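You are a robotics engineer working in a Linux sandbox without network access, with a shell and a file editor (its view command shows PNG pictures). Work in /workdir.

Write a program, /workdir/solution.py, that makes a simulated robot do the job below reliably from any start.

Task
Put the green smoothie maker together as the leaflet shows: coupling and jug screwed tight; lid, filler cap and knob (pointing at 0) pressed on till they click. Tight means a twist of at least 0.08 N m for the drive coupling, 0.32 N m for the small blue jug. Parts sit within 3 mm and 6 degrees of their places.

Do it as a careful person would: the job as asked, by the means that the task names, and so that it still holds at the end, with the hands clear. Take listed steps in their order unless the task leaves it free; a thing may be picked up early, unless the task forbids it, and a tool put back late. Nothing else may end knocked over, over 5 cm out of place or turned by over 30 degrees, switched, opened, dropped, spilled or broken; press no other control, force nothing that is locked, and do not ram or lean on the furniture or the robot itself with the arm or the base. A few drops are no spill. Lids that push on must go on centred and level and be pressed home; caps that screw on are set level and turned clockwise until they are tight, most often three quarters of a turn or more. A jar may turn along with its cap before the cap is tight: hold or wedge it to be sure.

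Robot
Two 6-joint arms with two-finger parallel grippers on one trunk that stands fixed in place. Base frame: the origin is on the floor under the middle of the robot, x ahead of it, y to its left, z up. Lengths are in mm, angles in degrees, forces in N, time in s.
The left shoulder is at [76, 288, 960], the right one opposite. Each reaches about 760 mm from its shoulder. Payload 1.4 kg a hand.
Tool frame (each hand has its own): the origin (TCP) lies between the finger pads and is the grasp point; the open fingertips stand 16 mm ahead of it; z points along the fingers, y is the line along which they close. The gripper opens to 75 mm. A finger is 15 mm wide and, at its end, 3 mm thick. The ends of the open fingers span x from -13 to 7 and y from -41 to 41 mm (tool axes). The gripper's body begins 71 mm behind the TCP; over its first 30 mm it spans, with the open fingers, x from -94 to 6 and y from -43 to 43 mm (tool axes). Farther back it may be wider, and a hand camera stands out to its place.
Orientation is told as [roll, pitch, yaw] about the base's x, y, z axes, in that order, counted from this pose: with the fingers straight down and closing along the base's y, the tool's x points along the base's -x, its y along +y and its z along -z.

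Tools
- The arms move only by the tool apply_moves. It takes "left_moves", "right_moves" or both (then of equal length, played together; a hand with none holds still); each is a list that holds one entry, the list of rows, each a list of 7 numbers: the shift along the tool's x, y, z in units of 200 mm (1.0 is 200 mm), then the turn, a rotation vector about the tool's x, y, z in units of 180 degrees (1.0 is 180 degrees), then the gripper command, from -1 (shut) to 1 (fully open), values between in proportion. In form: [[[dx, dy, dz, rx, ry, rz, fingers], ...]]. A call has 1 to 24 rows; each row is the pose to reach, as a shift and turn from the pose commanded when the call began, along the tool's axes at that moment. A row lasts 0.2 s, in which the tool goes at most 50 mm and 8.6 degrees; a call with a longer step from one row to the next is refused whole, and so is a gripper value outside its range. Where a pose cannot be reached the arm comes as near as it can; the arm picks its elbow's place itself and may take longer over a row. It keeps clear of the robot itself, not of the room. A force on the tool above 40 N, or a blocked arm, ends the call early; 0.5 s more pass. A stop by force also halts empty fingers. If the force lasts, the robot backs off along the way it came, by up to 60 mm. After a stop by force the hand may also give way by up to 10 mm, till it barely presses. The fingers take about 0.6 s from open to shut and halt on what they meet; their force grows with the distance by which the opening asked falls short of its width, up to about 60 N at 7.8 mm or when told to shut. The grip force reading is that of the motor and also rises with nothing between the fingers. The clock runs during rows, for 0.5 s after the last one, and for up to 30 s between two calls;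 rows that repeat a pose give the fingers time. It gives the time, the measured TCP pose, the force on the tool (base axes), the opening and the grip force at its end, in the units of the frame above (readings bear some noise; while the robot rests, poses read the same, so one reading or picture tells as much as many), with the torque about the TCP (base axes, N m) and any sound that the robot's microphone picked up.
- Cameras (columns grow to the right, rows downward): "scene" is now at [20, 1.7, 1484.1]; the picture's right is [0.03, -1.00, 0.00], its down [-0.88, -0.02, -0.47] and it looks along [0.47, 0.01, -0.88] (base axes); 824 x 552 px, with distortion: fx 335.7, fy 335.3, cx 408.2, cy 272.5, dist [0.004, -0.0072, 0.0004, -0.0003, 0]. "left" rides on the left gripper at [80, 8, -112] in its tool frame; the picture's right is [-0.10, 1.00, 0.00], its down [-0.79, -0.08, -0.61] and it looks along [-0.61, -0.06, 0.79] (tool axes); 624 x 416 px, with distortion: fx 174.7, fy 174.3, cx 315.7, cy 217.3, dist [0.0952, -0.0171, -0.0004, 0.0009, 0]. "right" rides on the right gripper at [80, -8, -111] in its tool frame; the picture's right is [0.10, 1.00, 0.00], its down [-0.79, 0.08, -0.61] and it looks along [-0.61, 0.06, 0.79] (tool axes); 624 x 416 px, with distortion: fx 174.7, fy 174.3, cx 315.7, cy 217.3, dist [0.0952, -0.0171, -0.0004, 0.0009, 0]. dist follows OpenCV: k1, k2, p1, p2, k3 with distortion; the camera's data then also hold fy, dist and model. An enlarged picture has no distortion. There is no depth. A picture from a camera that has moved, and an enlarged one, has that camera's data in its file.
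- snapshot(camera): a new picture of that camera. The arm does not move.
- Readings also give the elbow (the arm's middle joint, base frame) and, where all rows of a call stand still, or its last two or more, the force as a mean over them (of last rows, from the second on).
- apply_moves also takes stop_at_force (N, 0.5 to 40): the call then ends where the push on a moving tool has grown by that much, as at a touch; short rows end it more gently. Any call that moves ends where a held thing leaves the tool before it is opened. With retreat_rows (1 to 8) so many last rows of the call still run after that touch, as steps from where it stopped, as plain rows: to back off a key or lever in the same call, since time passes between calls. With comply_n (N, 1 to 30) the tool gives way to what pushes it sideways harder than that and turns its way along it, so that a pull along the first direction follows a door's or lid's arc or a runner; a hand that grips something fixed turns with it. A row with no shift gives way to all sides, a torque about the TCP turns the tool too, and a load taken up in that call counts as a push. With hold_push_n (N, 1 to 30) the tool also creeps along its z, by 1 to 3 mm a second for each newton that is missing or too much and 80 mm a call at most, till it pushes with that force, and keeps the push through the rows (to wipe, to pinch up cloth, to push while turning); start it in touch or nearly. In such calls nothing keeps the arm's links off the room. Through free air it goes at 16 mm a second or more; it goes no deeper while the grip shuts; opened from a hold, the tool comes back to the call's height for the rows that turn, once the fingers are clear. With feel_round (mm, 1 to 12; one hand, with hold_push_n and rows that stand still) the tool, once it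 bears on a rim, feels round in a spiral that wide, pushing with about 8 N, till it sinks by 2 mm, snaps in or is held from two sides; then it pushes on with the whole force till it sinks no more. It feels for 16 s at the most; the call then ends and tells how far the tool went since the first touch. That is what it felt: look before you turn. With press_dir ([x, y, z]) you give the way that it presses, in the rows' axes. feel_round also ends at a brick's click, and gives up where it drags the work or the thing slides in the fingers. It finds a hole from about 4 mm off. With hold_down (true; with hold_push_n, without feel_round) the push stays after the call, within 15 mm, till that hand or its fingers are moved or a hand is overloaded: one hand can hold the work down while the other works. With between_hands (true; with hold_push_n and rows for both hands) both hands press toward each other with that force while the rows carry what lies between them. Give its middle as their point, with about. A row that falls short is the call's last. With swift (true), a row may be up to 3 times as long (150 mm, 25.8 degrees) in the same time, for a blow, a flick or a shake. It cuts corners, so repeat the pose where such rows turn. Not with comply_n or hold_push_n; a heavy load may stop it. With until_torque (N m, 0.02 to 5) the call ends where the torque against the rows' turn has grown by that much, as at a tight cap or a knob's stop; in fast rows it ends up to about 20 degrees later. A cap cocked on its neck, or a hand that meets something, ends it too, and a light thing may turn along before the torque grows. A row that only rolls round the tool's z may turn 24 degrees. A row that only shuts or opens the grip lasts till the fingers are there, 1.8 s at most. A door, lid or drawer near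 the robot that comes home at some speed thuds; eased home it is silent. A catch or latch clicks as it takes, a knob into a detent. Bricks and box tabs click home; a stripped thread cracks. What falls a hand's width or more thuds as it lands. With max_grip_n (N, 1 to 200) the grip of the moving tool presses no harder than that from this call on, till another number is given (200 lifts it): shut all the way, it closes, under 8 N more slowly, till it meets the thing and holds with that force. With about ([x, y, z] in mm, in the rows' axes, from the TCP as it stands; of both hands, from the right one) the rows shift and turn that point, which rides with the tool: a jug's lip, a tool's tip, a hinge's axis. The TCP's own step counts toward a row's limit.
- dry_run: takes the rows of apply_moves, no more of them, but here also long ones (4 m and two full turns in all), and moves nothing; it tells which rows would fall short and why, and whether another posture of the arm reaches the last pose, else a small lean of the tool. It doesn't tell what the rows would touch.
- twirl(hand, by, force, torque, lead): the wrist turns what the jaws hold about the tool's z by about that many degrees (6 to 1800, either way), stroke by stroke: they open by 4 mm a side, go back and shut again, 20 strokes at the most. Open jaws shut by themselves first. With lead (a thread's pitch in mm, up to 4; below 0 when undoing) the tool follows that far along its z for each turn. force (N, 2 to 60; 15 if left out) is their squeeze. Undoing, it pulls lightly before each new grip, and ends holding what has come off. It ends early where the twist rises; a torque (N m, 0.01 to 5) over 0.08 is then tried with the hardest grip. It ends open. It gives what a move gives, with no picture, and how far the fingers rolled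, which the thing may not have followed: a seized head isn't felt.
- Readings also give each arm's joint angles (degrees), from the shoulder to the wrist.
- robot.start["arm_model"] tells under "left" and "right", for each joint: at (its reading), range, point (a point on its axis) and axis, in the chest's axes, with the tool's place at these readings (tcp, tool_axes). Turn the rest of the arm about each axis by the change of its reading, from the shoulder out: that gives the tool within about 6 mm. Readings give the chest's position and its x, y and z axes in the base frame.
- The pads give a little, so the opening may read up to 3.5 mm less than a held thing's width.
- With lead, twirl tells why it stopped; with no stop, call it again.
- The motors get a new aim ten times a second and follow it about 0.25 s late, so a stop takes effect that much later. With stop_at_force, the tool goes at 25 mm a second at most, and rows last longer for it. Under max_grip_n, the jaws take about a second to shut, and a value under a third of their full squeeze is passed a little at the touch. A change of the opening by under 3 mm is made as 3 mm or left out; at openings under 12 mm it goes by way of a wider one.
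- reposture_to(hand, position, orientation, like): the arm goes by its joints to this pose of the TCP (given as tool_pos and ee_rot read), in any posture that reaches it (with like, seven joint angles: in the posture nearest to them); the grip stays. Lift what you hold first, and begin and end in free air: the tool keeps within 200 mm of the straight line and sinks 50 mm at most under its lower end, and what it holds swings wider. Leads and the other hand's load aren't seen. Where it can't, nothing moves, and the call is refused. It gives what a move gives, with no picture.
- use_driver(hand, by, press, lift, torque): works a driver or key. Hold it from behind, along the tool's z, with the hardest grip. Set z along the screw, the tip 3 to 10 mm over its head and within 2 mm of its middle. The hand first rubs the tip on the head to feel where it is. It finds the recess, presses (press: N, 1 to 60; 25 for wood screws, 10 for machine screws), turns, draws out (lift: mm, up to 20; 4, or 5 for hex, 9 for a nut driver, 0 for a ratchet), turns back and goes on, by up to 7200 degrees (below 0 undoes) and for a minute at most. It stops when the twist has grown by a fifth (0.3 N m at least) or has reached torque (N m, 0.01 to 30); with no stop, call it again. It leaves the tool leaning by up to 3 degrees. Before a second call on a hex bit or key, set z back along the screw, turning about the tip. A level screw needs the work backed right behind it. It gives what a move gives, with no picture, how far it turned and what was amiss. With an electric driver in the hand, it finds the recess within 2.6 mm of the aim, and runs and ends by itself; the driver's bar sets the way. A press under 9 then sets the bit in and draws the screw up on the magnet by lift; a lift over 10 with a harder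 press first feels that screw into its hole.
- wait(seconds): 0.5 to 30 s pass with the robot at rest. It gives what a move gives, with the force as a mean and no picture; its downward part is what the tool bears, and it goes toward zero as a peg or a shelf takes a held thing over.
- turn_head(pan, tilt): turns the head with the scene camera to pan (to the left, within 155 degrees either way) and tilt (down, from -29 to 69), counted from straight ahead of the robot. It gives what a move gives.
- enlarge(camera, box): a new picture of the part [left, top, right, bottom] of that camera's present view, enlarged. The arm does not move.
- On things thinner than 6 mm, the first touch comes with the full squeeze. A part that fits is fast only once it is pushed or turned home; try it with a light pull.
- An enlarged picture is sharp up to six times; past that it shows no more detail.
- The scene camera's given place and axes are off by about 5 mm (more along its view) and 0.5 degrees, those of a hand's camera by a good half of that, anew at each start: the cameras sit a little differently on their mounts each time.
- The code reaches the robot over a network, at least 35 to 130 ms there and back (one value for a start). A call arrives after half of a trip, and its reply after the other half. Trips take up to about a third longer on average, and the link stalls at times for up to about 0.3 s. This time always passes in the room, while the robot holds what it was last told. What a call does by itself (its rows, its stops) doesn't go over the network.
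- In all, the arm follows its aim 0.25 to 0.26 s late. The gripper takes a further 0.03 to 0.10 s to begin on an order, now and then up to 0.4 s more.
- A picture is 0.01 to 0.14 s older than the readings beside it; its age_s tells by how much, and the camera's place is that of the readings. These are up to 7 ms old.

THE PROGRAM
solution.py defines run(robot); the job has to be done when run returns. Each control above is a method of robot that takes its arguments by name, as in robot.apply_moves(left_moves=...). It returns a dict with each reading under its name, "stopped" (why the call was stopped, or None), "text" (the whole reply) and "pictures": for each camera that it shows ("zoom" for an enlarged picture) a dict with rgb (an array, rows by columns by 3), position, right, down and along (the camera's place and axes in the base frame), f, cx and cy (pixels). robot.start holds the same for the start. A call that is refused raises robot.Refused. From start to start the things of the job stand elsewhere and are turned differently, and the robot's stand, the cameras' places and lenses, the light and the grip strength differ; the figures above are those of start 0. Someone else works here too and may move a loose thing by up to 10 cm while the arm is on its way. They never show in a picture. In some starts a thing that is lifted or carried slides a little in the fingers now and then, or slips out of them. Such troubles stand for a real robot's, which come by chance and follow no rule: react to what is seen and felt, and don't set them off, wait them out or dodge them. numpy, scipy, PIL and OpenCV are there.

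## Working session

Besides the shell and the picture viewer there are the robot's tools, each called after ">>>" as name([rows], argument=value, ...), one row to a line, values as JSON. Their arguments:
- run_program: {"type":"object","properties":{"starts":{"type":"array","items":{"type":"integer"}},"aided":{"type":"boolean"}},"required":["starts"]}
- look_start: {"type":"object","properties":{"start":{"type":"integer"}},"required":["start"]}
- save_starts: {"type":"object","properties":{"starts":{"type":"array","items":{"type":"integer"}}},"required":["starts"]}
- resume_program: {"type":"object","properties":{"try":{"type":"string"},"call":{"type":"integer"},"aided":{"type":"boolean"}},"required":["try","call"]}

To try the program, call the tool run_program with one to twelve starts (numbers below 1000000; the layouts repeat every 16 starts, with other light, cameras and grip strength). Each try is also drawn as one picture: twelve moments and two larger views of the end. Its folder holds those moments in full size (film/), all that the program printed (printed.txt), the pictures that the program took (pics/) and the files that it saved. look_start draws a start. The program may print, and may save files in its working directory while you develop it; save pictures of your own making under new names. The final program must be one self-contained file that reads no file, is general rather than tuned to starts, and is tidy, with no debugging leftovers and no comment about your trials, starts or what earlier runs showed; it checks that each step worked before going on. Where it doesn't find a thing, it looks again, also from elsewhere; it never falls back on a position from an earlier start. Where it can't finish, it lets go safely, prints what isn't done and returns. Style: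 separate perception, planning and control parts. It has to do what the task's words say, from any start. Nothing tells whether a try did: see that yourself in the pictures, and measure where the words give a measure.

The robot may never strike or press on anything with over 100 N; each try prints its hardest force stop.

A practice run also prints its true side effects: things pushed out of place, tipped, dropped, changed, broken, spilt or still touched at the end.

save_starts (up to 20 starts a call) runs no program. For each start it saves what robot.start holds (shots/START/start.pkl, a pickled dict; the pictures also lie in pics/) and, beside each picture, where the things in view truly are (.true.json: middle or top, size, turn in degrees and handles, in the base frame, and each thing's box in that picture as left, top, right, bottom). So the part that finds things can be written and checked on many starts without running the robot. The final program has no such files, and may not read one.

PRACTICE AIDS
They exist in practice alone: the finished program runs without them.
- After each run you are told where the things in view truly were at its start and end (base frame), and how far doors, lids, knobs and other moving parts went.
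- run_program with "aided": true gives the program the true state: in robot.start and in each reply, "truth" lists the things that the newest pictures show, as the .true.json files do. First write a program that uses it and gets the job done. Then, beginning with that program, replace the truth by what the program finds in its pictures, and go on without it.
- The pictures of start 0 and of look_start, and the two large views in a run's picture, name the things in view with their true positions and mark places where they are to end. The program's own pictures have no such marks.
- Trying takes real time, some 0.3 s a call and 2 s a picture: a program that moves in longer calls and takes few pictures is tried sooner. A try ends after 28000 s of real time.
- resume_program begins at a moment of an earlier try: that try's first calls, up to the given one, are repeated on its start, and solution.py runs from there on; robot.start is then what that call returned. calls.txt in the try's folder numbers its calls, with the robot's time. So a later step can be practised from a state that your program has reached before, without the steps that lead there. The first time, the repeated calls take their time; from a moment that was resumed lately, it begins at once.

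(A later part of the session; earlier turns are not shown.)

```bash
cd /workdir; cat src/f_kin.py src/g_plan.py
```

```text
# =============================================================================
# Planning: kinematics
# =============================================================================

JOINT_LOW = np.array([-140.0, -88, 28, -88, -88, -118])
JOINT_HIGH = np.array([140.0, 118, 175, 88, 88, 118])
UPPER_ARM, FOREARM, FOREARM_BEND = 264.0, np.hypot(245, 60), np.arctan2(60, 245)
WRIST, HAND, TCP_OFFSET = 74.0, 166.3, 44.0


def tool_axes(yaw, lean):
    """The tool with its closing line level, leaning so that the fingers point toward yaw."""
    return rot_z(yaw) @ rot([0, -lean, 0]) @ TOOL_DOWN


class Linkage:
    """One arm's joints: swing, shoulder, elbow, wrist pitch, wrist yaw and roll."""

    def __init__(self, side):
        self.root = np.array([60.0, 300.0 * side, 960.0])

    def chain(self, joints):
        """The tool's pose, and a point and the axis of each joint."""
        swing, shoulder, elbow, pitch, yaw, roll = np.radians(joints)
        out = np.array([np.cos(swing), np.sin(swing), 0])
        side = np.array([-np.sin(swing), np.cos(swing), 0])
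        fore = shoulder + elbow - FOREARM_BEND
        dip = shoulder + elbow + pitch - np.pi / 2
        ahead = np.cos(dip) * out - np.sin(dip) * UP
        under = -np.sin(dip) * out - np.cos(dip) * UP
        at_shoulder = self.root + 20 * out
        at_elbow = at_shoulder + UPPER_ARM * (np.sin(shoulder) * out + np.cos(shoulder) * UP)
        at_pitch = at_elbow + FOREARM * (np.sin(fore) * out + np.cos(fore) * UP)
        at_yaw = at_pitch + WRIST * ahead
        z = np.cos(yaw) * ahead + np.sin(yaw) * side
        level = np.cos(yaw) * side - np.sin(yaw) * ahead
        x, y = np.cos(roll) * under + np.sin(roll) * level, np.cos(roll) * level - np.sin(roll) * under
        pose = Pose(at_yaw + HAND * z + TCP_OFFSET * x, np.array([x, y, z]).T)
        points = np.array([self.root, at_shoulder, at_elbow, at_pitch, at_yaw, at_yaw])
        return pose, points, np.array([UP, side, side, side, -under, z])

    def forward(self, joints):
        return self.chain(joints)[0]

    def jacobian(self, joints, point):
        """Shift of a point in the hand (mm) and turn of the hand, for a radian of each joint."""
        _, points, axes = self.chain(joints)
        return np.vstack([np.cross(axes, point - points).T, axes.T])

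    def inverse(self, pose):
        """The joint angles for a pose; out of reach, the arm is stretched toward it."""
        x, z = pose.R[:, 0], pose.R[:, 2]
        wrist = pose.p - HAND * z - TCP_OFFSET * x - self.root
        swing = np.arctan2(wrist[1], wrist[0])
        out = np.array([np.cos(swing), np.sin(swing), 0])
        side = np.array([-np.sin(swing), np.cos(swing), 0])
        yaw = np.arcsin(np.clip(z @ side, -1, 1))
        dip = np.arctan2(-z[2], z @ out)
        r, h = wrist @ out - 20 - WRIST * np.cos(dip), wrist[2] + WRIST * np.sin(dip)
        bend = np.arccos(np.clip((r * r + h * h - UPPER_ARM ** 2 - FOREARM ** 2) / (2 * UPPER_ARM * FOREARM), -1, 1))
        shoulder = np.arctan2(r, h) - np.arctan2(FOREARM * np.sin(bend), UPPER_ARM + FOREARM * np.cos(bend))
        elbow = bend + FOREARM_BEND
        ahead = np.cos(dip) * out - np.sin(dip) * UP
        under = -np.sin(dip) * out - np.cos(dip) * UP
        roll = np.arctan2(x @ (np.cos(yaw) * side - np.sin(yaw) * ahead), x @ under)
        return np.degrees([swing, shoulder, elbow, dip - shoulder - elbow + np.pi / 2, yaw, roll])


# =============================================================================
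# Planning: clearance, grasps and routes
# =============================================================================

# What each thing fills: tubes (inner radius, outer radius, bottom, top) and boxes (low corner, high corner).
BULK = {
    "base": ([(0, 63, 0, 55), (0, 57, 55, 82), (0, 50, 82, COLLAR_FLOOR), (COLLAR_IN, COLLAR_OUT, 90, COLLAR_TOP)],
             [((40, -43, 0), (134.5, 43, 34.5))]),
    "knob": ([(0, 16, 0, 18)], []),
    "coupling": ([(0, 15, 0, 12)], []),
    "foot": ([(0, 35, 0, FOOT_FLOOR), (31, 35, 0, 32)], [((-45, -7, 0), (45, 7, 10))]),
    "ring": ([(23, 30, 0, 4)], []),
    "jug": ([(0, 44, 0, 35), (42, 50, 35, 95), (49, 53, 95, 125), (52, 55, 125, 150)], [((48, -7, 46), (99, 7, 138))]),
    "lid": ([(0, 58, 0, 15), (18, 26, 0, 30)], []),
    "cap": ([(0, 22, 0, 28)], []),
    "mounting plate": ([], [((-70, -405, 875), (157, 405, 900))]),
    "table": ([], [((-2000, -2000, 0), (2000, 2000, TRAY))]),
}


def top_of(name):
    return max(tube[3] for tube in BULK[name][0])


def clearance(spheres, things):
    """The least gap between spheres (..., n, 4) and the named things at their poses."""
    points, least = spheres[..., :3], np.inf
    for name, pose in things.items():
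        local = pose.inv @ points
        flat = np.stack([np.hypot(local[..., 0], local[..., 1]), local[..., 2]], axis=-1)
        tubes, boxes = BULK[name]
        spans = [(flat, (r0 or -r1, z0), (r1, z1)) for r0, r1, z0, z1 in tubes] + [(local, *box) for box in boxes]
        for where, low, high in spans:
            outside = np.maximum(np.subtract(low, where), where - high)
            gap = np.linalg.norm(np.maximum(outside, 0), axis=-1) + np.minimum(outside.max(axis=-1), 0)
            least = np.minimum(least, (gap - spheres[..., 3]).min(axis=-1))
    return least


def hand_spheres(opening, side, tip_allowance=0.0):
    """Spheres (x, y, z, radius) that cover the hand, in the tool's frame."""
    spheres = []
    for back in (0, 7, 15, 24, 35, 48, 63, 80):
        radius = -tip_allowance * max(0, 1 - back / 30)
        for x in np.linspace(-7 - 0.9 * back, 7, 2 + back // 14):
            for y in (opening / 2, opening / 2 + min(3 + 0.36 * back, 26)):
                spheres += [(x, y, 16 - back, radius), (x, -y, 16 - back, radius)]
    spheres += [(x, y, -88, 19) for x in (-78, -44, -10) for y in (-32, 0, 32)]
    spheres += [(-44, 0, z, 38) for z in (-125, -165, -205)]
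    return np.array(spheres + [(84, 8 * side, -117, 24), (45, 0, -130, 16)], float)


def part_spheres(name, held):
    """Points on the outside of a held part, in the tool's frame."""
    tubes, boxes = BULK[name]
    points = [r * heading(a) + z * UP for _, r, *ends in tubes for z in ends for a in range(0, 360, 30)]
    points += [corner for box in boxes for edge in box_edges(*box) for corner in edge]
    return np.hstack([held @ np.array(points), np.zeros((len(points), 1))])


def placed(spheres, poses):
    return np.array([np.hstack([pose @ spheres[:, :3], spheres[:, 3:]]) for pose in poses])


class Grip:
    """How a part is taken: across its middle, or by its wall at that radius, with the fingertips at that height."""

    def __init__(self, opening, height, wall=0.0, force=200):
        self.opening, self.height, self.wall, self.force = opening, height, wall, force

    def pose(self, part, yaw, lean, side=0):
        axes = tool_axes(yaw, lean)
        toe = axes @ [7 if lean >= 0 else -7, 0, 16]
        spot = part @ (self.height * UP) + side * self.wall * heading(yaw + 90) - axes @ [1, 0, 9]
        return Pose([spot[0], spot[1], (part @ (self.height * UP))[2] - toe[2]], axes)


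GRIPS = {
    "base": Grip(32, COLLAR_FLOOR + 1, wall=40.4),
    "knob": Grip(48, 3),
    "coupling": Grip(46, 1.5, force=30),
    "foot": Grip(24, 22, wall=33),
    "ring": Grip(24, 0.5, wall=26.25, force=15),
    "jug": Grip(24, 130, wall=53),
    "lid": Grip(72, 17.5),
    "cap": Grip(62, 10.5),
}
TORQUES = {"coupling": 0.15, "jug": 0.45}
YAWS = np.arange(-180, 180, 5)
LEANS = np.arange(-30, 65, 5)


class Planner:
    """Chooses grasps and routes for one arm."""

    def __init__(self, linkage, calibration, side):
        self.linkage, self.calibration, self.side = linkage, calibration, side

    def margin(self, pose):
        """How far the joints stay from their limits at a pose; below zero it is out of reach."""
        joints = self.linkage.inverse(pose) - self.calibration.offsets
        return min(np.min(joints - JOINT_LOW), np.min(JOINT_HIGH - joints))

    def within_reach(self, pose):
        joints = self.linkage.inverse(pose) - self.calibration.offsets
        return np.clip(joints, JOINT_LOW + 3, JOINT_HIGH - 3) + self.calibration.offsets

    def merits(self, name, part, lean, side, things, rise=35.0):
        """How good each of YAWS is for holding the part at that pose; below zero it will not do."""
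        poses = [GRIPS[name].pose(part, yaw, lean, side) for yaw in YAWS]
        reach = np.array([min(self.margin(pose) - 5, self.margin(pose.raised(rise)) - 1) for pose in poses])
        merit = np.minimum(reach / 15, 1)
        near = np.flatnonzero(reach > 0)
        if len(near):
            spheres = placed(hand_spheres(GRIPS[name].opening, self.side, 9), [poses[i] for i in near])
            room = (clearance(spheres, things) - 3) / 8
            merit[near] = np.minimum(merit[near], room) * 0.6 + 0.4 * merit[near] * (room > 0)
        straight = np.cos(np.radians(YAWS - bearing(part.p - self.linkage.root)))
        return np.where(merit > 0, merit + 0.1 * (1 + straight) + 0.15 * np.cos(np.radians(2 * lean - 30)), -1.0)

    def table(self, name, part, things, leans=LEANS, rise=35.0):
        sides = (-1, 1) if GRIPS[name].wall else (0,)
        return {(lean, side): self.merits(name, part, lean, side, things, rise) for lean in leans for side in sides}

    def route(self, start, end, spheres, things):
        """Poses from start to end by way of the joints, raised as far as it takes to stay clear."""
        wanted = min(18.0, *clearance(placed(spheres, [start, end]), things)) - 1
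        best, best_room = None, -np.inf
        for level in np.arange(min(start.p[2], end.p[2]), 1130, 25):
            stations = [self.linkage.inverse(start)]
            stations += [self.within_reach(pose.raised(level - pose.p[2])) for pose in (start, end) if level > pose.p[2]]
            stations.append(self.linkage.inverse(end))
            path = [self.linkage.forward(joints) for a, b in zip(stations, stations[1:])
                    for joints in np.linspace(a, b, int(np.abs(b - a).max() / 4) + 2)[1:]]
            room = clearance(placed(spheres, path), things).min()
            if room > best_room + 0.5:
                best, best_room = path, room
            if room >= wanted:
                break
        return best

    def vantage(self, point, swing, lean, back, up, things):
        """A pose within easy reach from which the hand's camera sees a point below the fingers."""
        yaw = bearing(point - self.linkage.root) + swing
        for extra in range(0, 50, 5):
            for rise in (0, 40, 80):
                pose = Pose(point + (up + rise) * UP - (back + extra) * heading(yaw), tool_axes(yaw, lean + extra))
                if self.margin(pose) > 10 and clearance(placed(hand_spheres(75, self.side), [pose]), things)[0] > 25:
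                    return pose
        return None

    def transfer(self, name, scene, cost):
        """The grasp (yaw, lean, side) that suits both a part's place and its seat, and the part's turn on the seat.

        cost gives, for turns on the seat, how unwelcome they are.
        """
        part, seat = scene.things[name], scene.seat(name)
        picks = self.table(name, part, scene.around())
        puts = self.table(name, seat, scene.around(name), rise=25)
        turns = wrap(part.yaw - seat.yaw + YAWS[None, :] - YAWS[:, None])
        best = (-np.inf,)
        for key, pick in picks.items():
            pick, put = pick[:, None], puts[key][None, :]
            score = np.minimum(pick, put) + 0.1 * (pick + put) - cost(turns) - 10 * ((pick < 0) | (put < 0))
            if name in TORQUES:
                score = score + free_turn(puts[key], -1) / 100
            i, j = np.unravel_index(score.argmax(), score.shape)
            best = max(best, (score[i, j], (YAWS[i], *key), turns[i, j]))
        log('plan', name, best)  # dev
        if best[0] < -4:
            raise Trouble(f"the {name} and its seat are not both within reach")
        return best[1:]

    def stroke(self, name, scene, angle):
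        """The grasp from which a seated part can be turned farthest toward that angle, and how far that is."""
        part = scene.things[name]
        starts = self.table(name, part, scene.around(), LEANS[::2], rise=20)
        ways = self.table(name, part, scene.around(name), LEANS[::2], rise=10)
        best = (-np.inf,)
        for key, start in starts.items():
            turn = np.minimum(free_turn(ways[key], int(np.sign(angle)) or 1), abs(angle))
            score = np.where(start > 0, turn + 25 * (start + ways[key][(np.arange(len(YAWS)) + (np.sign(angle) * turn / 5).astype(int)) % len(YAWS)]), -np.inf)
            best = max(best, (score.max(), (YAWS[score.argmax()], *key), np.sign(angle) * turn[score.argmax()]))
        log('stroke plan', name, best)  # dev
        if not np.isfinite(best[0]):
            raise Trouble(f"the {name} is out of reach")
        return best[1:]

    def free_way(self, name, scene, grasp, angle):
        """How far toward that angle the hand can turn a seated part that it holds at that yaw, lean and side."""
        yaw, lean, side = grasp
        merits = self.merits(name, scene.seat(name), lean, side, scene.around(name), rise=10)
        free = free_turn(merits, int(np.sign(angle)) or 1)[np.argmin(np.abs(wrap(YAWS - yaw)))]
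        return np.sign(angle) * min(free, abs(angle))


def free_turn(merits, way):
    """For each of YAWS, by how many degrees the hand can go on turning that way."""
    free = [np.roll(merits, -way * k) > 0.2 for k in range(1, 25)]
    return 5 * np.cumprod(free, axis=0).sum(axis=0)
```

```bash
cd /workdir; cat src/h_control.py src/i_job.py
```

```text
# =============================================================================
# Control
# =============================================================================


def tool_reading(reply, name):
    roll, pitch, yaw = reply[name + "_ee_rot"]
    return Pose(reply[name + "_tool_pos"], rot_z(yaw) @ rot([0, pitch, 0]) @ rot([roll, 0, 0]) @ TOOL_DOWN)


def between(start, end, step, turn):
    """Poses along the straight way from start (left out) to end."""
    distance, angle = start.gap(end)
    count = max(1, int(np.ceil(max(distance / step, angle / turn) - 1e-6)))
    return [start.toward(end, k / count) for k in range(1, count + 1)]


def pushing(pose, point, force, twist=0.0):
    """The load about the TCP that pushes down through a point and twists clockwise."""
    return np.concatenate([-force * UP, np.cross(point - pose.p, -force * UP) / 1000 - twist * UP])


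def zoom_box(picture, local, size):
    """The 3:2 box of a camera's plain picture that shows size mm round a point in the camera's frame."""
    height, width = picture["rgb"].shape[:2]
    depth = max(local[2], 20.0)
    flat = np.clip(local[:2] / depth, -1.8, 1.8)
    k1, k2 = picture["dist"][:2]
    pixel = flat * (1 + k1 * (flat @ flat) + k2 * (flat @ flat) ** 2) * picture["f"] + [picture["cx"], picture["cy"]]
    half = np.clip(size * picture["f"] * np.sqrt(1 + flat @ flat) / depth, height / 12, height / 2 - 1) * np.array([1.5, 1])
    pixel = np.clip(pixel, half, [width, height] - half)
    return [int(v) for v in (*(pixel - half), *(pixel + half))]


class Arm:
    """Moves one hand to true poses, through soft joints that have friction, and looks with its camera."""

    STIFFNESS = np.array([80.0, 80.0, 80.0, 10.0, 10.0, 10.0])
    SAG = np.array([0.0, 0.0, -0.25, 0.2, 0.0, 0.0])
    FRICTION = np.array([0.22, 0.72, 0.55, 0.3, 0.3, 0.3])
    PLAY = np.array([0.16, 0.0, 0.0, 0.0, 0.0, 0.0])

    def __init__(self, robot, name):
        self.robot, self.name = robot, name
        self.side = 1 if name == "left" else -1
        self.linkage = Linkage(self.side)
        self.snaps, self.ways = 0, None
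        self.read(robot.start)
        self.command, self.opening, self.load = self.reading, self.width, np.zeros(6)
        self.lens = robot.start["pictures"][name]
        self.mount = self.reading.inv @ camera_pose(self.lens)
        self.calibration = Calibration(self.linkage, self.mount)
        self.planner = Planner(self.linkage, self.calibration, self.side)

    def read(self, reply):
        self.reading = tool_reading(reply, self.name)
        self.width = reply[self.name + "_grip_width"]
        self.force, self.torque = np.array(reply[self.name + "_wrist_force"]), np.array(reply[self.name + "_torque"])
        self.stopped = reply.get("stopped") or ""
        self.snaps += any(word in line for line in reply["text"].lower().splitlines() if "heard" in line
                          for word in ("snap", "click"))

    @property
    def lag(self):
        """How far each joint's aim lies beyond its reading."""
        return self.linkage.inverse(self.command) - self.linkage.inverse(self.reading)

    @property
    def joints(self):
        """The joint readings, less the play that the motors have taken up."""
        return self.linkage.inverse(self.reading) - self.PLAY * np.clip(self.lag / 0.2, -1, 1)

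    @property
    def pose(self):
        return self.calibration.tool(self.joints)

    def look(self, point, size):
        """An enlarged picture of what lies within size mm of a point, taken at rest."""
        for _ in range(3):
            local = self.calibration.camera(self.joints).inv @ point
            picture = self.robot.enlarge(camera=self.name, box=zoom_box(self.lens, local, size))["pictures"]["zoom"]
            before, self.reading = self.reading, camera_pose(picture) @ self.mount.inv
            if before.gap(self.reading)[0] < 1.2:
                break
            self.send([self.command])
        view = View(picture, self.calibration.camera(self.joints))
        view.joints = self.joints
        return view

    def send(self, commands, **options):
        """Runs commanded poses as rows; tells whether all of them ran."""
        rows = []
        for command in commands:
            rows += between(rows[-1] if rows else self.command, command, 49.0, 8.4)
        for first in range(0, len(rows), 24):
            steps = [self.command.inv @ row for row in rows[first:first + 24]]
            grip = float(np.clip(self.opening / 37.5 - 1, -1, 1))
            moves = [[[*map(float, step.p / 200), *map(float, rot_vector(step.R) / 180), grip] for step in steps]]
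            self.read(self.robot.apply_moves(**{self.name + "_moves": moves}, **options))
            if self.stopped:
                self.command, self.load = self.reading, np.zeros(6)
                return False
            self.command = rows[first + len(steps) - 1]
        return True

    def strain(self, joints, load):
        """How far the joints' aims must lead for the hand to exert a force (N) and a torque about the TCP (N m)."""
        jacobian = self.linkage.jacobian(joints, self.linkage.forward(joints).p)
        return np.degrees(jacobian.T @ (load * [1e-3, 1e-3, 1e-3, 1, 1, 1]) / self.STIFFNESS)

    def aims(self, poses, load, insist):
        """Commands that lead each joint by its friction and its share of the load, to pass through the poses."""
        joints = self.joints
        band = self.FRICTION + self.PLAY
        lead = self.linkage.inverse(self.command) - joints - self.SAG - self.strain(joints, self.load)
        lead = np.clip(lead, *np.outer([-1, 1], band * (3 if insist else 1)))
        commands = []
        for count, pose in enumerate(poses, 1):
            target = self.linkage.inverse(pose) - self.calibration.offsets
            way, travel = np.sign(target - joints), np.abs(target - joints)
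            lead += np.minimum(travel / (0.2 * band), 1) ** 2 * way * np.maximum(band - way * lead, 0)
            share = self.load + (load - self.load) * min(1, count / min(len(poses), 6))
            commands.append(self.linkage.forward(target + lead + self.SAG + self.strain(target, share)))
            joints = target
        return commands

    def move(self, *poses, step=35.0, turn=6.5, load=None, insist=False, **options):
        """Moves along straight ways through the poses, exerting a load; tells whether it got through."""
        load = np.zeros(6) if load is None else np.array(load, float)
        path = [self.pose]
        for pose in poses:
            path += between(path[-1], pose, step, turn)
        path += path[-1:] * (int(np.linalg.norm(load - self.load) / 4) + 2 - len(path))
        commands = self.aims(path[1:], load, insist)
        self.load, self.ways = load, None
        return self.send(commands, **options)

    def settle(self, pose):
        """Creeps until the TCP is at the pose's place."""
        for _ in range(4):
            off = pose.p - self.pose.p
            if np.linalg.norm(off) < 1.2:
                break
            self.creep(self.pose.p, [[*0.9 * off, 0]])

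    def creep(self, point, steps, push=0.0):
        """Shifts a point in the hand by small steps (x, y, z, turn) and leans on what it meets with push N.

        Only the wrist and the shoulder move; the swing and the elbow stay put in their friction.
        """
        joints, aim = self.joints, self.linkage.inverse(self.command)
        if self.ways is None:
            lead = aim - joints - self.SAG - self.strain(joints, self.load)
            aim[[0, 2]] -= lead[[0, 2]]
            self.ways = np.clip(lead / self.FRICTION, -1, 1)
        load = pushing(self.pose, point, push)
        aim += self.strain(joints, load - self.load)
        jacobian = np.radians(self.linkage.jacobian(joints + self.calibration.offsets, point)[[0, 1, 2, 5]])
        jacobian[3] = np.degrees(jacobian[3])
        commands, ways = [], self.ways
        for step in np.array(steps, float):
            change = np.zeros(6)
            change[1] = np.linalg.solve(jacobian[:, [1, 3, 4, 5]], step)[0]
            change[1] *= change[1] * step[2] < 0
            change[3:] = np.linalg.solve(jacobian[[0, 1, 3], 3:], (step - jacobian @ change)[[0, 1, 3]])
            turned = np.where(np.abs(change) > 0.04, np.sign(change), ways)
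            aim = aim + change + (turned - ways) * self.FRICTION
            commands.append(self.linkage.forward(aim))
            ways = turned
        self.load = load
        self.ways = ways if self.send(commands) else None

    def set_opening(self, opening, **options):
        self.opening = opening
        self.send([self.command], **options)
        return self.width


# =============================================================================
# Control: what a hand does with the things
# =============================================================================


class Hand:
    """Takes, carries, sets in, turns and presses parts with one arm, checking by its camera."""

    VANTAGES = ((0, 35, 70, 95), (0, 15, 120, 110), (40, 30, 40, 75), (-40, 30, 40, 75), (0, 55, 0, 80))

    def __init__(self, robot, name, scene):
        self.arm, self.scene = Arm(robot, name), scene
        self.planner = self.arm.planner
        self.mount_known = False
        self.part = self.home = self.grasp = None

    def inspect(self, name, **options):
        return self.scene.inspect(self.arm, name, **options)

    def move(self, *poses, **options):
        if not self.arm.move(*poses, **options):
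            if "left the tool" in self.arm.stopped:
                self.drop_record()
            raise Trouble(self.arm.stopped.split(";")[0])

    def drop_record(self):
        self.scene.held.pop(self.part, None)
        self.part = None

    @property
    def part_pose(self):
        return self.arm.pose @ self.scene.held[self.part]

    def travel(self, pose):
        spheres = hand_spheres(max(self.arm.opening, self.arm.width), self.arm.side)
        if self.part:
            spheres = np.vstack([spheres, part_spheres(self.part, self.scene.held[self.part])])
        self.move(*self.planner.route(self.arm.pose, pose, spheres, self.scene.around()), pose)

    def park(self):
        pose = Pose([230, 430 * self.arm.side, 1000], tool_axes(0, 0))
        if self.arm.pose.gap(pose)[0] > 30:
            self.travel(pose)

    def calibrate(self, vantages=VANTAGES):
        """Looks at the fingers and, from several sides, at the base to learn where the hand truly is."""
        calibration = self.arm.calibration
        calibration.add_landmark(self.scene.things["base"])
        self.arm.opening, misses = 75, 0
        for vantage in vantages:
            pose = self.planner.vantage(self.scene.things["base"] @ (COLLAR_TOP * UP), *vantage, self.scene.around())
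            if pose is None:
                continue
            self.travel(pose)
            if not self.mount_known:
                self.mount_known = calibration.fit_mount(self.arm.look(self.arm.pose.p, 48), self.arm.width)
            view, fit = self.scene.sight(self.arm, "base", reach=40 if len(calibration.sightings) < 2 else 16, tilt=5)
            if fit.quality > 0.75:
                calibration.note(view, fit)
                self.scene.update("base", calibration.landmark())
            misses += fit.quality <= 0.75
            if misses > 1:
                raise Trouble("the base is not where it was")

    # ---- taking and letting go ----

    def grip(self, name, grasp):
        """Brings the open fingers round a thing and shuts them."""
        grip, seated = GRIPS[name], name in self.scene.mounted and name != "base"
        above = top_of(name) - grip.height + 6
        self.arm.opening = grip.opening
        self.travel(grip.pose(self.scene.things[name], *grasp).raised(above + (4 if seated else 22)))
        if not seated:
            self.move(grip.pose(self.inspect(name, reach=25, tilt=2), *grasp).raised(above))
        pose = grip.pose(self.inspect(name), *grasp)
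        self.move(pose.raised(3), step=7)
        self.arm.settle(pose)
        log('reach', name, self.arm.pose.p - pose.p)  # dev
        self.arm.set_opening(0, max_grip_n=grip.force)
        self.home = self.inspect(name)
        self.part, self.grasp, self.scene.held[name] = name, grasp, self.arm.pose.inv @ self.home

    def take(self, name, grasp):
        self.grip(name, grasp)
        self.move(self.arm.pose.raised(25), step=10)
        self.inspect(name, tilt=3)

    def let_go(self, opening=None):
        """Opens the fingers and draws them up off the part."""
        name, grip = self.part, GRIPS[self.part]
        self.arm.move(self.arm.pose)
        self.scene.things[name] = self.part_pose
        self.drop_record()
        self.arm.set_opening(opening or grip.opening)
        self.move(self.arm.pose.raised(top_of(name) - grip.height + 12), step=10)

    def put_back(self):
        """Sets a part that is still in the hand down where it came from."""
        if self.part and self.part not in self.scene.mounted:
            pose = self.home @ self.scene.held[self.part].inv
            self.move(self.arm.pose.raised(20))
            self.travel(pose.raised(20))
            self.move(pose.raised(-2), step=6)
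        if self.part:
            self.let_go()

    # ---- setting in ----

    def gauge(self, seat, keyed):
        """How far the held part is from its seat (x, y, z, yaw), by a picture of the host."""
        spec = SEATS[self.part]
        self.inspect(spec.host, reach=6, focus=spec.focus)
        seat, part = self.scene.things[spec.host] @ seat, self.part_pose
        report(self, seat, 'gauge')  # dev
        return np.append(part.p - seat.p, wrap(part.yaw - seat.yaw) * keyed)

    def set_in(self, turn, aside=0.0):
        """Carries the held part over its seat and steers it in; aside is a shift away from the fingers."""
        name, spec = self.part, SEATS[self.part]
        seat = spec.pose @ upright((0, 0, 0), turn)
        seat = seat.shifted(seat.R @ unit(self.scene.held[name].inv.p * [1, 1, 0]) * -aside)
        for rise in (22, 8):
            pose = (self.scene.things[spec.host] @ seat).raised(spec.entry + rise) @ self.scene.held[name].inv
            if self.planner.margin(pose) < -1:
                raise Trouble(f"the seat of the {name} is out of reach")
            if rise == 22:
                self.travel(pose)
                self.inspect(spec.host, reach=14)
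                self.inspect(name, tilt=3)
            else:
                self.move(pose, step=8)
        if not (self.steer(seat, spec) or self.feel_round(seat, spec)):
            raise Trouble(f"the {name} does not go in")
        self.scene.mounted.append(name)
        self.grasp = (bearing(self.arm.pose.R[:, 1]) - 90, *self.grasp[1:])

    def steer(self, seat, spec):
        for _ in range(12):
            off = self.gauge(seat, bool(spec.period))
            high, true = off[2] - spec.entry, np.linalg.norm(off[:2]) < 0.5 and abs(off[3]) < 0.7
            if high < -1.5:
                return True
            down = high + 4 if true and high < 2.5 or high < 0.4 else max(0.0, 0.7 * (high - 1.2))
            self.arm.creep(self.part_pose.p, [[-off[0], -off[1], 0, -off[3]], [0, 0, -down / 2, 0], [0, 0, -down / 2, 0]])
            if down > high:
                break
        return self.gauge(seat, False)[2] - spec.entry < -1.5

    def feel_round(self, seat, spec):
        """Slides the part in a spiral on the host's rim until it sinks."""
        way = [[*(0.8 + a / 600) * heading(a)[:2], 0, 3 * bool(spec.period) * np.sin(np.radians(0.31 * a))]
               for a in np.arange(0, 73) * 36.0]
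        steps = np.diff(np.vstack([np.zeros(4), way]), axis=0)
        for first in range(0, 72, 12):
            self.arm.creep(self.part_pose.p, steps[first:first + 12], 0.7)
            if self.gauge(seat, False)[2] - spec.entry < -1.5:
                return True
        return False

    def bear(self, force):
        """Leans on the held part, through its axis as far as the grip allows."""
        pose = self.arm.pose
        self.move(pose.raised(-1), load=pushing(pose, self.push_point(), force))

    def push_point(self):
        axis = self.part_pose.p
        return axis + (self.arm.pose.p - axis) * (0.5 if GRIPS[self.part].wall else 0.0)

    def lower(self):
        """Lets the held part down until it rests."""
        for _ in range(6):
            before = self.arm.pose.p[2]
            self.arm.creep(self.part_pose.p, [[0, 0, -2, 0]] * 2)
            if before - self.arm.pose.p[2] < 1.5:
                break

    def press(self):
        """Presses the held part until it snaps in; tells whether it did."""
        rest, heard = self.arm.pose, self.arm.snaps
        for force in range(8, 50, 4):
            self.bear(force)
            if self.arm.snaps > heard or self.arm.force[2] > 32:
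                break
        self.move(rest)
        return self.arm.snaps > heard

    def twist(self, angle, push=0.0, torque=None):
        """Turns the held part on its seat; tells whether that torque stopped it."""
        start, axis = self.arm.pose, self.part_pose.p
        poses = [start.turned(a * UP, axis) for a in np.linspace(0, angle, min(24, int(abs(angle) / 3) + 1) + 1)[1:]]
        options = {"until_torque": torque} if torque else {}
        if not self.arm.move(*poses, load=pushing(start, self.push_point(), push), **options) and "torque" not in self.arm.stopped:
            raise Trouble(self.arm.stopped.split(";")[0])
        return bool(self.arm.stopped)

    def examine(self, name):
        """A released part's pose as seen from its seat."""
        spec = SEATS[name]
        host = self.inspect(spec.host, reach=12, focus=spec.focus)
        found = (host @ spec.pose).inv @ self.inspect(name, reach=12, tilt=6)
        log('examine', name, fp(found))  # dev
        return found

    def pull(self, target):
        """Slides the base over the table by its collar."""
        base = self.scene.things["base"]
        off_slot = np.abs(wrap(YAWS - base.yaw, 180)) > 27
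        table = self.planner.table("base", base, self.scene.around())
        merit, grasp = max((np.max(m * off_slot), (YAWS[np.argmax(m * off_slot)], *key)) for key, m in table.items())
        if merit <= 0:
            raise Trouble("the base is out of reach")
        self.grip("base", grasp)
        way = (target - self.home.p) * [1, 1, 0]
        self.move(self.arm.pose.shifted(way), load=[*9 * unit(way), 0, 0, 0], step=10)
        self.let_go()
        self.inspect("base", reach=25)
```

```bash
cd /workdir; cat harness.py exp4.py which.py build.sh lg.sh dv.py fails.py mont.py; cat devvis.py
```

```text
# ---- development harness ----
import pickle, time, os, sys, traceback
np.set_printoptions(precision=1, suppress=True, linewidth=200)
KEY = dict(knob='knob', coupling='coupling', ring='ring', foot='foot', base='base', cap='cap', lid='lid', jug='blue')
def true_pose(tr, n):
    t = [t for t in tr if KEY[n] in t['name']]
    if not t: return None
    t = t[0]; p = np.array(t['centre']); p[2] = t['foot_top_z'][0]
    if n == 'base': return upright(p, t['yaw'] - 90) @ Pose([-35.5, 0, 0])
    if n == 'jug': return upright(p, t['yaw'] + 180) @ Pose([-21.5, 0, 0])
    if n == 'knob': return upright(p, t['yaw'] + 180)
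    return upright(p, t['yaw'])
LOG = [None]
def log(*a):
    if LOG[0] is None: LOG[0] = open('log.txt', 'w')
    print(*a, file=LOG[0], flush=True)
def fp(P):
    return 'None' if P is None else '%s yaw %.1f tilt %.1f' % (P.p, P.yaw, P.tilt)
SKIP = ('time', 'left_', 'right_', 'chest', 'head', 'left j', 'right j', 'truth', 'stops so far')
class Logged:
    def __init__(s, robot, n=0):
        s.r = robot; s.start = robot.start; s.Refused = robot.Refused; s.n = n; s.truth = {}; s.note(robot.start); s.t = robot.start['time']
    def note(s, r):
        for t in r.get('truth') or []:
            s.truth[t['name']] = t
    def true(s, n): return true_pose(list(s.truth.values()), n)
    def tinfo(s, n):
        t = [t for t in s.truth.values() if KEY[n] in t['name']]
        return '%s %s tilt %s' % (n, fp(s.true(n))[:-9], t[0]['tilt']) if t else n + ' ?'
    def __getattr__(s, name):
        f = getattr(s.r, name)
        def call(**kw):
            s.n += 1
            r = f(**kw); s.note(r); s.t = r.get('time', s.t)
            if name in ('enlarge', 'snapshot', 'dry_run'): return r
            hands = [h for h in ('left', 'right') if h + '_moves' in kw or kw.get('hand') == h]
            o = {k: (np.round(v, 2).tolist() if isinstance(v, list) else v) for k, v in kw.items() if not k.endswith('_moves')}
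            extra = [l for l in r['text'].split('\n') if l.strip() and not l.startswith(SKIP)]
            log('  #%d t%.1f %s %s' % (s.n, s.t, name[:5], o or ''), *['%s rows %d p%s F%s T%s w%.1f/%.0f' % (h[0], len(kw.get(h + '_moves', [[]])[0]), np.array(r[h + '_tool_pos']), np.array(r[h + '_wrist_force']), r[h + '_torque'], r[h + '_grip_width'], r[h + '_gripper_force']) for h in hands], ' | '.join(extra)[:260])
            return r
        return call
NPIC = [0]
def show(view, items, tag, others=(), flip=True):
    im = ((view.rgb[..., ::-1] / 255.) ** .7 * 255).astype(np.uint8).copy()
    for sh, pose in items:
        p, t = visible_edges(view, sh, pose, others)
        for u in view.project(pose @ p):
            if abs(u).max() < 5000: cv2.circle(im, tuple(np.round(u * 16).astype(int)), 12, (255, 0, 255), -1, cv2.LINE_AA, 4)
    if flip: im = cv2.rotate(im, cv2.ROTATE_180)
    NPIC[0] += 1; cv2.putText(im, '%d %s' % (NPIC[0], tag), (4, 16), 0, .55, (0, 255, 255), 1)
    os.makedirs('dbg', exist_ok=True)
    nm = lambda sh: next((k for k in SHAPES if SHAPES[k] is sh), getattr(sh, 'half', 0) * 2)
    pickle.dump(dict(f=view.f, c=view.centre, png=cv2.imencode('.png', view.rgb)[1], cam=(view.pose.p, view.pose.R), items=[(nm(a), b.p, b.R) for a, b in items], others=[(nm(a), b.p, b.R) for a, b in others]), open('dbg/%03d_%s.pkl' % (NPIC[0], tag.split()[0]), 'wb'))
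    cv2.imwrite('dbg/%03d_%s.jpg' % (NPIC[0], tag.split()[0]), im)

def report(H, seat, tag):
    name = H.part; P = H.part_pose; p = Pose(P.p - seat.p, P.R @ seat.R.T); sp = SEATS[name]; rb = H.arm.robot
    t, h = rb.true(name), rb.true(sp.host)
    log(tag, name, 'est', fp(p), '| true', None if t is None or h is None else t.p - (h @ sp.pose).p, rb.tinfo(name)[-18:], 'lag', H.arm.lag)

def look_truth(rb, S, L, R):
    L.park(); R.park(); rb.turn_head(pan=0, tilt=57); rb.snapshot(camera='scene')
    for n in KEY:
        if (n == 'base' or n not in S.mounted) and rb.true(n): S.update(n, rb.true(n).shifted(np.random.randn(3) * [3, 3, 0]))

def curve(H, name, angle, push, piece):
    rb = H.arm.robot; start, axis = H.arm.pose, H.part_pose.p; a0 = 0; b0 = rb.true('base').yaw
    for a in np.arange(piece, abs(angle) + 1, piece):
        ok = H.arm.move(*[start.turned(-b * UP, axis) for b in np.linspace(a0, a, 5)[1:]], load=pushing(start, H.push_point(), push)); a0 = a
        H.arm.send([H.arm.command] * 3)
        A = H.arm; tz = A.torque[2] + np.cross(A.pose.p - axis, A.force)[2] / 1000
        log('turn %d' % a, 'hand %.1f' % rot_vector(A.pose.R @ start.R.T)[2], 'Tz %.2f %.2f' % (A.torque[2], tz), 'F', A.force, H.part_pose.p - axis, rb.tinfo(name)[-30:], 'base %.0f' % rb.true('base').yaw, 'lag', A.lag)
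        if not ok or abs(wrap(rb.true('base').yaw - b0)) > 8: return True

def run(robot):
    rb = Logged(robot); S = Scene(); L, R = Hand(rb, 'left', S), Hand(rb, 'right', S)
    look_truth(rb, S, L, R)
    which = WHICH[tuple(int(v) for v in [t for t in rb.truth.values() if 'base' in t['name']][0]['centre'][:2])]
    def carry(H, name, cost=lambda t: 0 * t, **o):
        g, turn = H.planner.transfer(name, S, cost); per = SEATS[name].period
        if per and abs(wrap(turn, per)) < 3: turn -= wrap(turn, per)
        H.take(name, g); H.set_in(turn, **o); return turn
    def prepare():
        L.calibrate()
        b = S.things['base'].p
        if b[0] > 525: L.pull(np.array([490, b[1], 0])); L.calibrate(Hand.VANTAGES[2:4])
    def knob():
        carry(L, 'knob', lambda t: (abs(wrap(t - 120)) > 20) * 1.0); L.lower(); L.let_go(); e = L.examine('knob')
        while abs(e.yaw) > 3:
            g, a = L.planner.stroke('knob', S, -e.yaw); L.grip('knob', g); L.twist(a, 1); L.let_go(); e = L.examine('knob')
        L.grip('knob', L.planner.stroke('knob', S, 0)[0]); print('snap', L.press()); L.let_go(); e = L.examine('knob')
        L.grip('knob', L.planner.stroke('knob', S, -30)[0]); curve(L, 'knob', -20, 0, 5); L.let_go(); L.examine('knob')
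    def screw(H, name, push, total):
        if name not in S.mounted: carry(H, name); H.lower()
        done = 0
        for k in range(14):
            if H.part: a = H.planner.free_way(name, S, H.grasp, -120)
            else: g, a = H.planner.stroke(name, S, -120); H.grip(name, g)
            if done - a < total: stop = H.twist(a, push, TORQUES[name])
            else: stop = curve(H, name, a, push, 10)
            done -= a; H.let_go(); H.examine(name)
            if stop: print(name, 'stop', k, done); break
    def foot():
        carry(L, 'foot', lambda t: 10 * (abs(wrap(t, 180)) > 2.6)); L.lower(); L.let_go(); L.examine('foot')
    def ring():
        carry(L, 'ring', aside=1.0); L.lower(); L.let_go(14); L.examine('ring')
    def pressed(name):
        if name not in S.mounted: carry(R, name); R.lower()
        print(name, 'snap', R.press()); R.let_go(); R.examine(name)
    steps = dict(knob=[prepare, knob], coupling=[prepare, lambda: screw(L, 'coupling', 2, 640)],
                 foot=[prepare, foot, ring, lambda: (L.park(), R.calibrate()), lambda: screw(R, 'jug', 4, 100), lambda: pressed('lid'), lambda: pressed('cap')])[which]
    for step in steps:
        for k in range(2):
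            try: step(); break
            except Trouble as e:
                print('trouble', e); log('TROUBLE', e); L.put_back(); R.put_back(); look_truth(rb, S, L, R)
        else: return

WHICH={(425, -21): 'knob', (609, -7): 'foot', (458, 6): 'knob', (411, -28): 'foot', (499, -116): 'coupling', (481, -99): 'foot', (512, -16): 'foot', (528, -18): 'coupling', (542, 43): 'knob', (582, -69): 'knob', (505, -4): 'foot', (492, -121): 'foot', (524, 15): 'foot', (584, 47): 'foot', (514, 22): 'coupling', (418, -31): 'foot'}
#!/bin/bash
# build.sh [extra dev files...] -> solution.py
cd /workdir
cat $(for f in a_head b_models b_parts c_fit d_calib e_survey f_kin g_plan h_control i_job; do [ -f src/$f.py ] && echo src/$f.py; done) "$@" > solution.py
python3 -c "import solution" && echo built $(wc -l < solution.py)
#!/bin/bash
# lg.sh run pattern [width] : log from first match on
awk "/$2/{f=1} f" runs/$1/log.txt | sed -e 's/np.float64//g; s/np.int64//g; s/array//g; s/  */ /g; s/\[ /[/g; s/apply l rows/L/; s/apply r rows/R/' | cut -c1-${3:-170}
import os
for f in ('a_head','b_models','b_parts','c_fit','d_calib','e_survey','f_kin','g_plan','h_control'):
    if os.path.exists(f'/workdir/src/{f}.py'): exec(open(f'/workdir/src/{f}.py').read())
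_s=open('/workdir/devvis.py').read().split('\n',1)[1]
exec(_s)
import sys,glob,re,subprocess
run=sys.argv[1]; thr=float(sys.argv[2]) if len(sys.argv)>2 else .62; only=sys.argv[3] if len(sys.argv)>3 else ''; out=[]
for D in sorted(glob.glob(f'runs/{run}_start*')):
    L=[l for l in open(D+'/log.txt') if l.startswith(('look','held'))]; P=sorted(glob.glob(D+'/dbg/*.jpg'))
    for l,p in zip(L,P):
        q=float(re.search(r' q (\S+)',l).group(1))
        if q<thr and re.search(only,l.split()[1]): out.append(p); print(len(out),D.split('_')[1],p.split('/')[-1][:3],re.sub(r'\[ ','[',re.sub(r'\s+',' ',l))[:150])
subprocess.run(['python3','mont.py','/tmp/m.png','4','450']+out[:16])
import sys, cv2, numpy as np
def mont(files,out,cols=2,w=None):
    ims=[cv2.imread(f) if isinstance(f,str) else f for f in files]
    if w: ims=[cv2.resize(i,(w,int(i.shape[0]*w/i.shape[1])),interpolation=cv2.INTER_AREA if w<i.shape[1] else cv2.INTER_CUBIC) for i in ims]
    H=max(i.shape[0] for i in ims);W=max(i.shape[1] for i in ims)
    rows=(len(ims)+cols-1)//cols
    m=np.zeros((rows*H,cols*W,3),np.uint8)
    for k,i in enumerate(ims):
        m[k//cols*H:k//cols*H+i.shape[0],k%cols*W:k%cols*W+i.shape[1]]=i
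    cv2.imwrite(out,m)
if __name__=='__main__':
    mont(sys.argv[4:],sys.argv[1],int(sys.argv[2]),int(sys.argv[3]) or None)
for f in ('a_head','b_models','c_fit'): exec(open(f'/workdir/src/{f}.py').read())
exec(open('/workdir/shapes0.py').read())
import json,pickle,glob,time
from mont import mont
np.set_printoptions(precision=2,suppress=True,linewidth=160)
def load(path):
    d=json.load(open(path[:-4]+'.json'));d['rgb']=cv2.imread(path)[...,::-1].copy();return d
def draw(view,items,flip=False,gamma=0.7,others=(),crop=None):
    im=((view.rgb[...,::-1]/255.)**gamma*255).astype(np.uint8).copy();allp=[]
    for sh,pose in items:
        p,t=visible_edges(view,sh,pose,others)
        for u in view.project(pose@p):
            if abs(u).max()<5000: cv2.circle(im,tuple(np.round(u*16).astype(int)),14,(255,0,255),-1,cv2.LINE_AA,4);allp.append(u)
    if crop and allp:
        lo=np.maximum(np.min(allp,0)-crop,0).astype(int);hi=(np.max(allp,0)+crop).astype(int);c=im[lo[1]:hi[1],lo[0]:hi[0]]
        if c.size: im=c
    return cv2.rotate(im,cv2.ROTATE_180) if flip else im
KEY=dict(knob='knob',coupling='coupling',ring='ring',foot='foot',base='base',cap='cap',lid='lid',jug='blue')
def true_pose(tr,n):
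    t=[t for t in tr if KEY[n] in t['name']]
    if not t: return None
    t=t[0];p=np.array(t['centre']);p[2]=t['foot_top_z'][0]
    if n=='base': return upright(p,t['yaw']-90)@Pose([-35.5,0,0])
    if n=='jug': return upright(p,t['yaw']+180)@Pose([-21.5,0,0])
    if n=='knob': return upright(p,t['yaw']+180)
    return upright(p,t['yaw'])
def score(v,sh,pose,others=()):
    p,t=visible_edges(v,sh,pose,others);px,nn=edge_pixels(v,pose,p,t);s=max(.8,.25*v.scale(pose.p))
    o,w=nearest_edges(v,px,nn,s);ins=v.shows(px,3)
    return np.sum(w*np.exp(-.5*(o/s)**2))/max(ins.sum(),1)
def tune(fn,free,data,rounds=(1,.5,.25),**fixed):
    import inspect
    par={k:v.default for k,v in inspect.signature(fn).parameters.items()};par.update(fixed)
    def ev(par,keep=False):
        sh=fn(**par);tot=0
        for d in data:
            f=refine(d['v'],sh,d['pose'],prior=d['prior'],slack=d['slack'],start=.8);tot+=score(d['v'],sh,f.pose)*d.get('w',1)
            if keep: d['pose']=f.pose
        return tot/sum(d.get('w',1) for d in data)
    best=ev(par,True)
    for st in rounds:
        for k in free:
            for sg in (1,-1):
                ok=False
                for mult in (1,2):
                    while True:
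                        q=dict(par);q[k]+=sg*st*mult;e=ev(q)
                        if e>best+.001: best=e;par=q;ok=True
                        else: break
                    if st<1: break
                if ok: break
        ev(par,True)
    print(fn.__name__,'%.3f'%best,par,flush=True);return par
def rectify(v,pose,o,ex,ey,ur,vr,s=8,grid=10,gamma=.7):
    u=np.arange(ur[0],ur[1],1/s);w=np.arange(vr[1],vr[0],-1/s)
    P=np.array(o)+u[None,:,None]*np.array(ex)+w[:,None,None]*np.array(ey)
    px=v.project(pose@P).astype(np.float32);im=cv2.remap(v.rgb[...,::-1].copy(),px,None,cv2.INTER_CUBIC)
    im=((im/255.)**gamma*255).astype(np.uint8)
    if grid:
        ov=im.copy()
        for a in range(int(np.ceil(ur[0]/grid))*grid,ur[1],grid):
            x=int((a-ur[0])*s);cv2.line(ov,(x,0),(x,9999),(255,0,0),1);cv2.putText(im,str(a),(x+1,12),0,.35,(0,0,255),1)
        for a in range(int(np.ceil(vr[0]/grid))*grid,vr[1],grid):
            y=int((vr[1]-a)*s);cv2.line(ov,(0,y),(9999,y),(255,0,0),1);cv2.putText(im,str(a),(0,y-1),0,.35,(0,0,255),1)
        im=cv2.addWeighted(im,.75,ov,.25,0)
    return im
def loadpk(path):
    d=pickle.load(open(path,'rb'));R=d['cam'][1]
    v=View(dict(f=d['f'],cx=d['c'][0],cy=d['c'][1],rgb=cv2.imdecode(d['png'],1)),Pose(*d['cam']))
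    mk=lambda n:SHAPES[n] if isinstance(n,str) else Fingers(n)
    return dict(v=v,name=d['items'][0][0],pose=Pose(*d['items'][0][1:]),others=[(mk(n),Pose(p,R)) for n,p,R in d['others']],path=path)
```

View /workdir/start0/pics/000_scene.png

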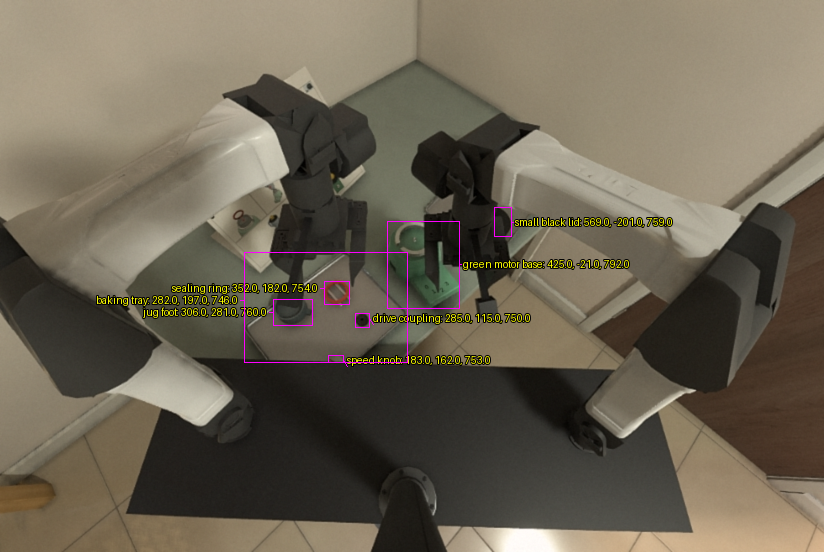

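```bash
cd /workdir; ls runs | tail -30; ls runs/016_start10; cat shots/10/pics/*scene*.true.json | head -c 2500; ls runs/006_start16 runs/006_start16/pics
```

```text
011_start12
011_start7
012_start10
012_start12
012_start7
013_start10
013_start11
013_start12
013_start14
013_start5
013_start7
014_start10
014_start15
015_start10
015_start11
015_start12
015_start13
015_start14
015_start4
015_start5
015_start6
015_start7
015_start8
016_start10
016_start12
016_start15
016_start5
016_start7
016_start8
016_start9
calls.txt
dbg
film
film.png
log.txt
pics
printed.txt
solution.py
{"time_s": 0.0, "things": [{"name": "green motor base", "centre": [505.0, -4.0, 792.0], "size": [128.0, 199.0, 104.0], "yaw": -85.0, "tilt": 0, "foot_top_z": [740.0, 844.0], "box": [357, 225, 420, 330]}, {"name": "jug foot", "centre": [559.0, 310.0, 760.0], "size": [90.0, 70.0, 32.0], "yaw": -172.0, "tilt": 0, "foot_top_z": [744.0, 776.0]}, {"name": "sealing ring", "centre": [528.0, 180.0, 754.0], "size": [59.0, 59.0, 4.0], "yaw": -90.0, "tilt": 0, "foot_top_z": [752.0, 756.0], "box": [291, 267, 302, 291]}, {"name": "speed knob", "centre": [421.0, 314.0, 753.0], "size": [32.0, 32.0, 18.0], "yaw": -131.0, "tilt": 0, "foot_top_z": [744.0, 762.0], "box": [229, 321, 238, 334]}, {"name": "drive coupling", "centre": [433.0, 180.0, 750.0], "size": [30.0, 30.0, 12.0], "yaw": -90.0, "tilt": 0, "foot_top_z": [744.0, 756.0], "box": [291, 313, 308, 328]}, {"name": "small blue jug", "centre": [568.0, -336.0, 819.0], "size": [154.0, 111.0, 150.0], "yaw": 93.0, "tilt": 0, "foot_top_z": [744.0, 894.0], "box": [528, 195, 590, 258]}, {"name": "small black lid", "centre": [472.0, -205.0, 759.0], "size": [116.0, 116.0, 30.0], "yaw": -87.0, "tilt": 0, "foot_top_z": [744.0, 774.0], "box": [465, 273, 518, 315]}, {"name": "yellow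 filler cap", "centre": [454.0, -369.0, 758.0], "size": [44.0, 44.0, 28.0], "yaw": -87.0, "tilt": 0, "foot_top_z": [744.0, 772.0], "box": [561, 280, 585, 303]}, {"name": "baking tray", "centre": [488.0, 240.0, 746.0], "size": [300.0, 240.0, 12.0], "yaw": -90.0, "tilt": 0, "foot_top_z": [740.0, 752.0], "box": [183, 247, 346, 359]}, {"name": "baking tray", "centre": [520.0, -281.0, 746.0], "size": [300.0, 240.0, 12.0], "yaw": -87.0, "tilt": 0, "foot_top_z": [740.0, 752.0], "box": [456, 221, 609, 329]}]}runs/006_start16:
calls.txt
film
film.png
pics
printed.txt
solution.py
truth.pkl

runs/006_start16/pics:
000_left.json
000_left.png
000_right.json
000_right.png
000_scene.json
000_scene.png
004_scene.json
004_scene.png
005_zoom.json
005_zoom.png
006_zoom.json
006_zoom.png
007_zoom.json
007_zoom.png
008_zoom.json
008_zoom.png
009_zoom.json
009_zoom.png
010_zoom.json
010_zoom.png
```

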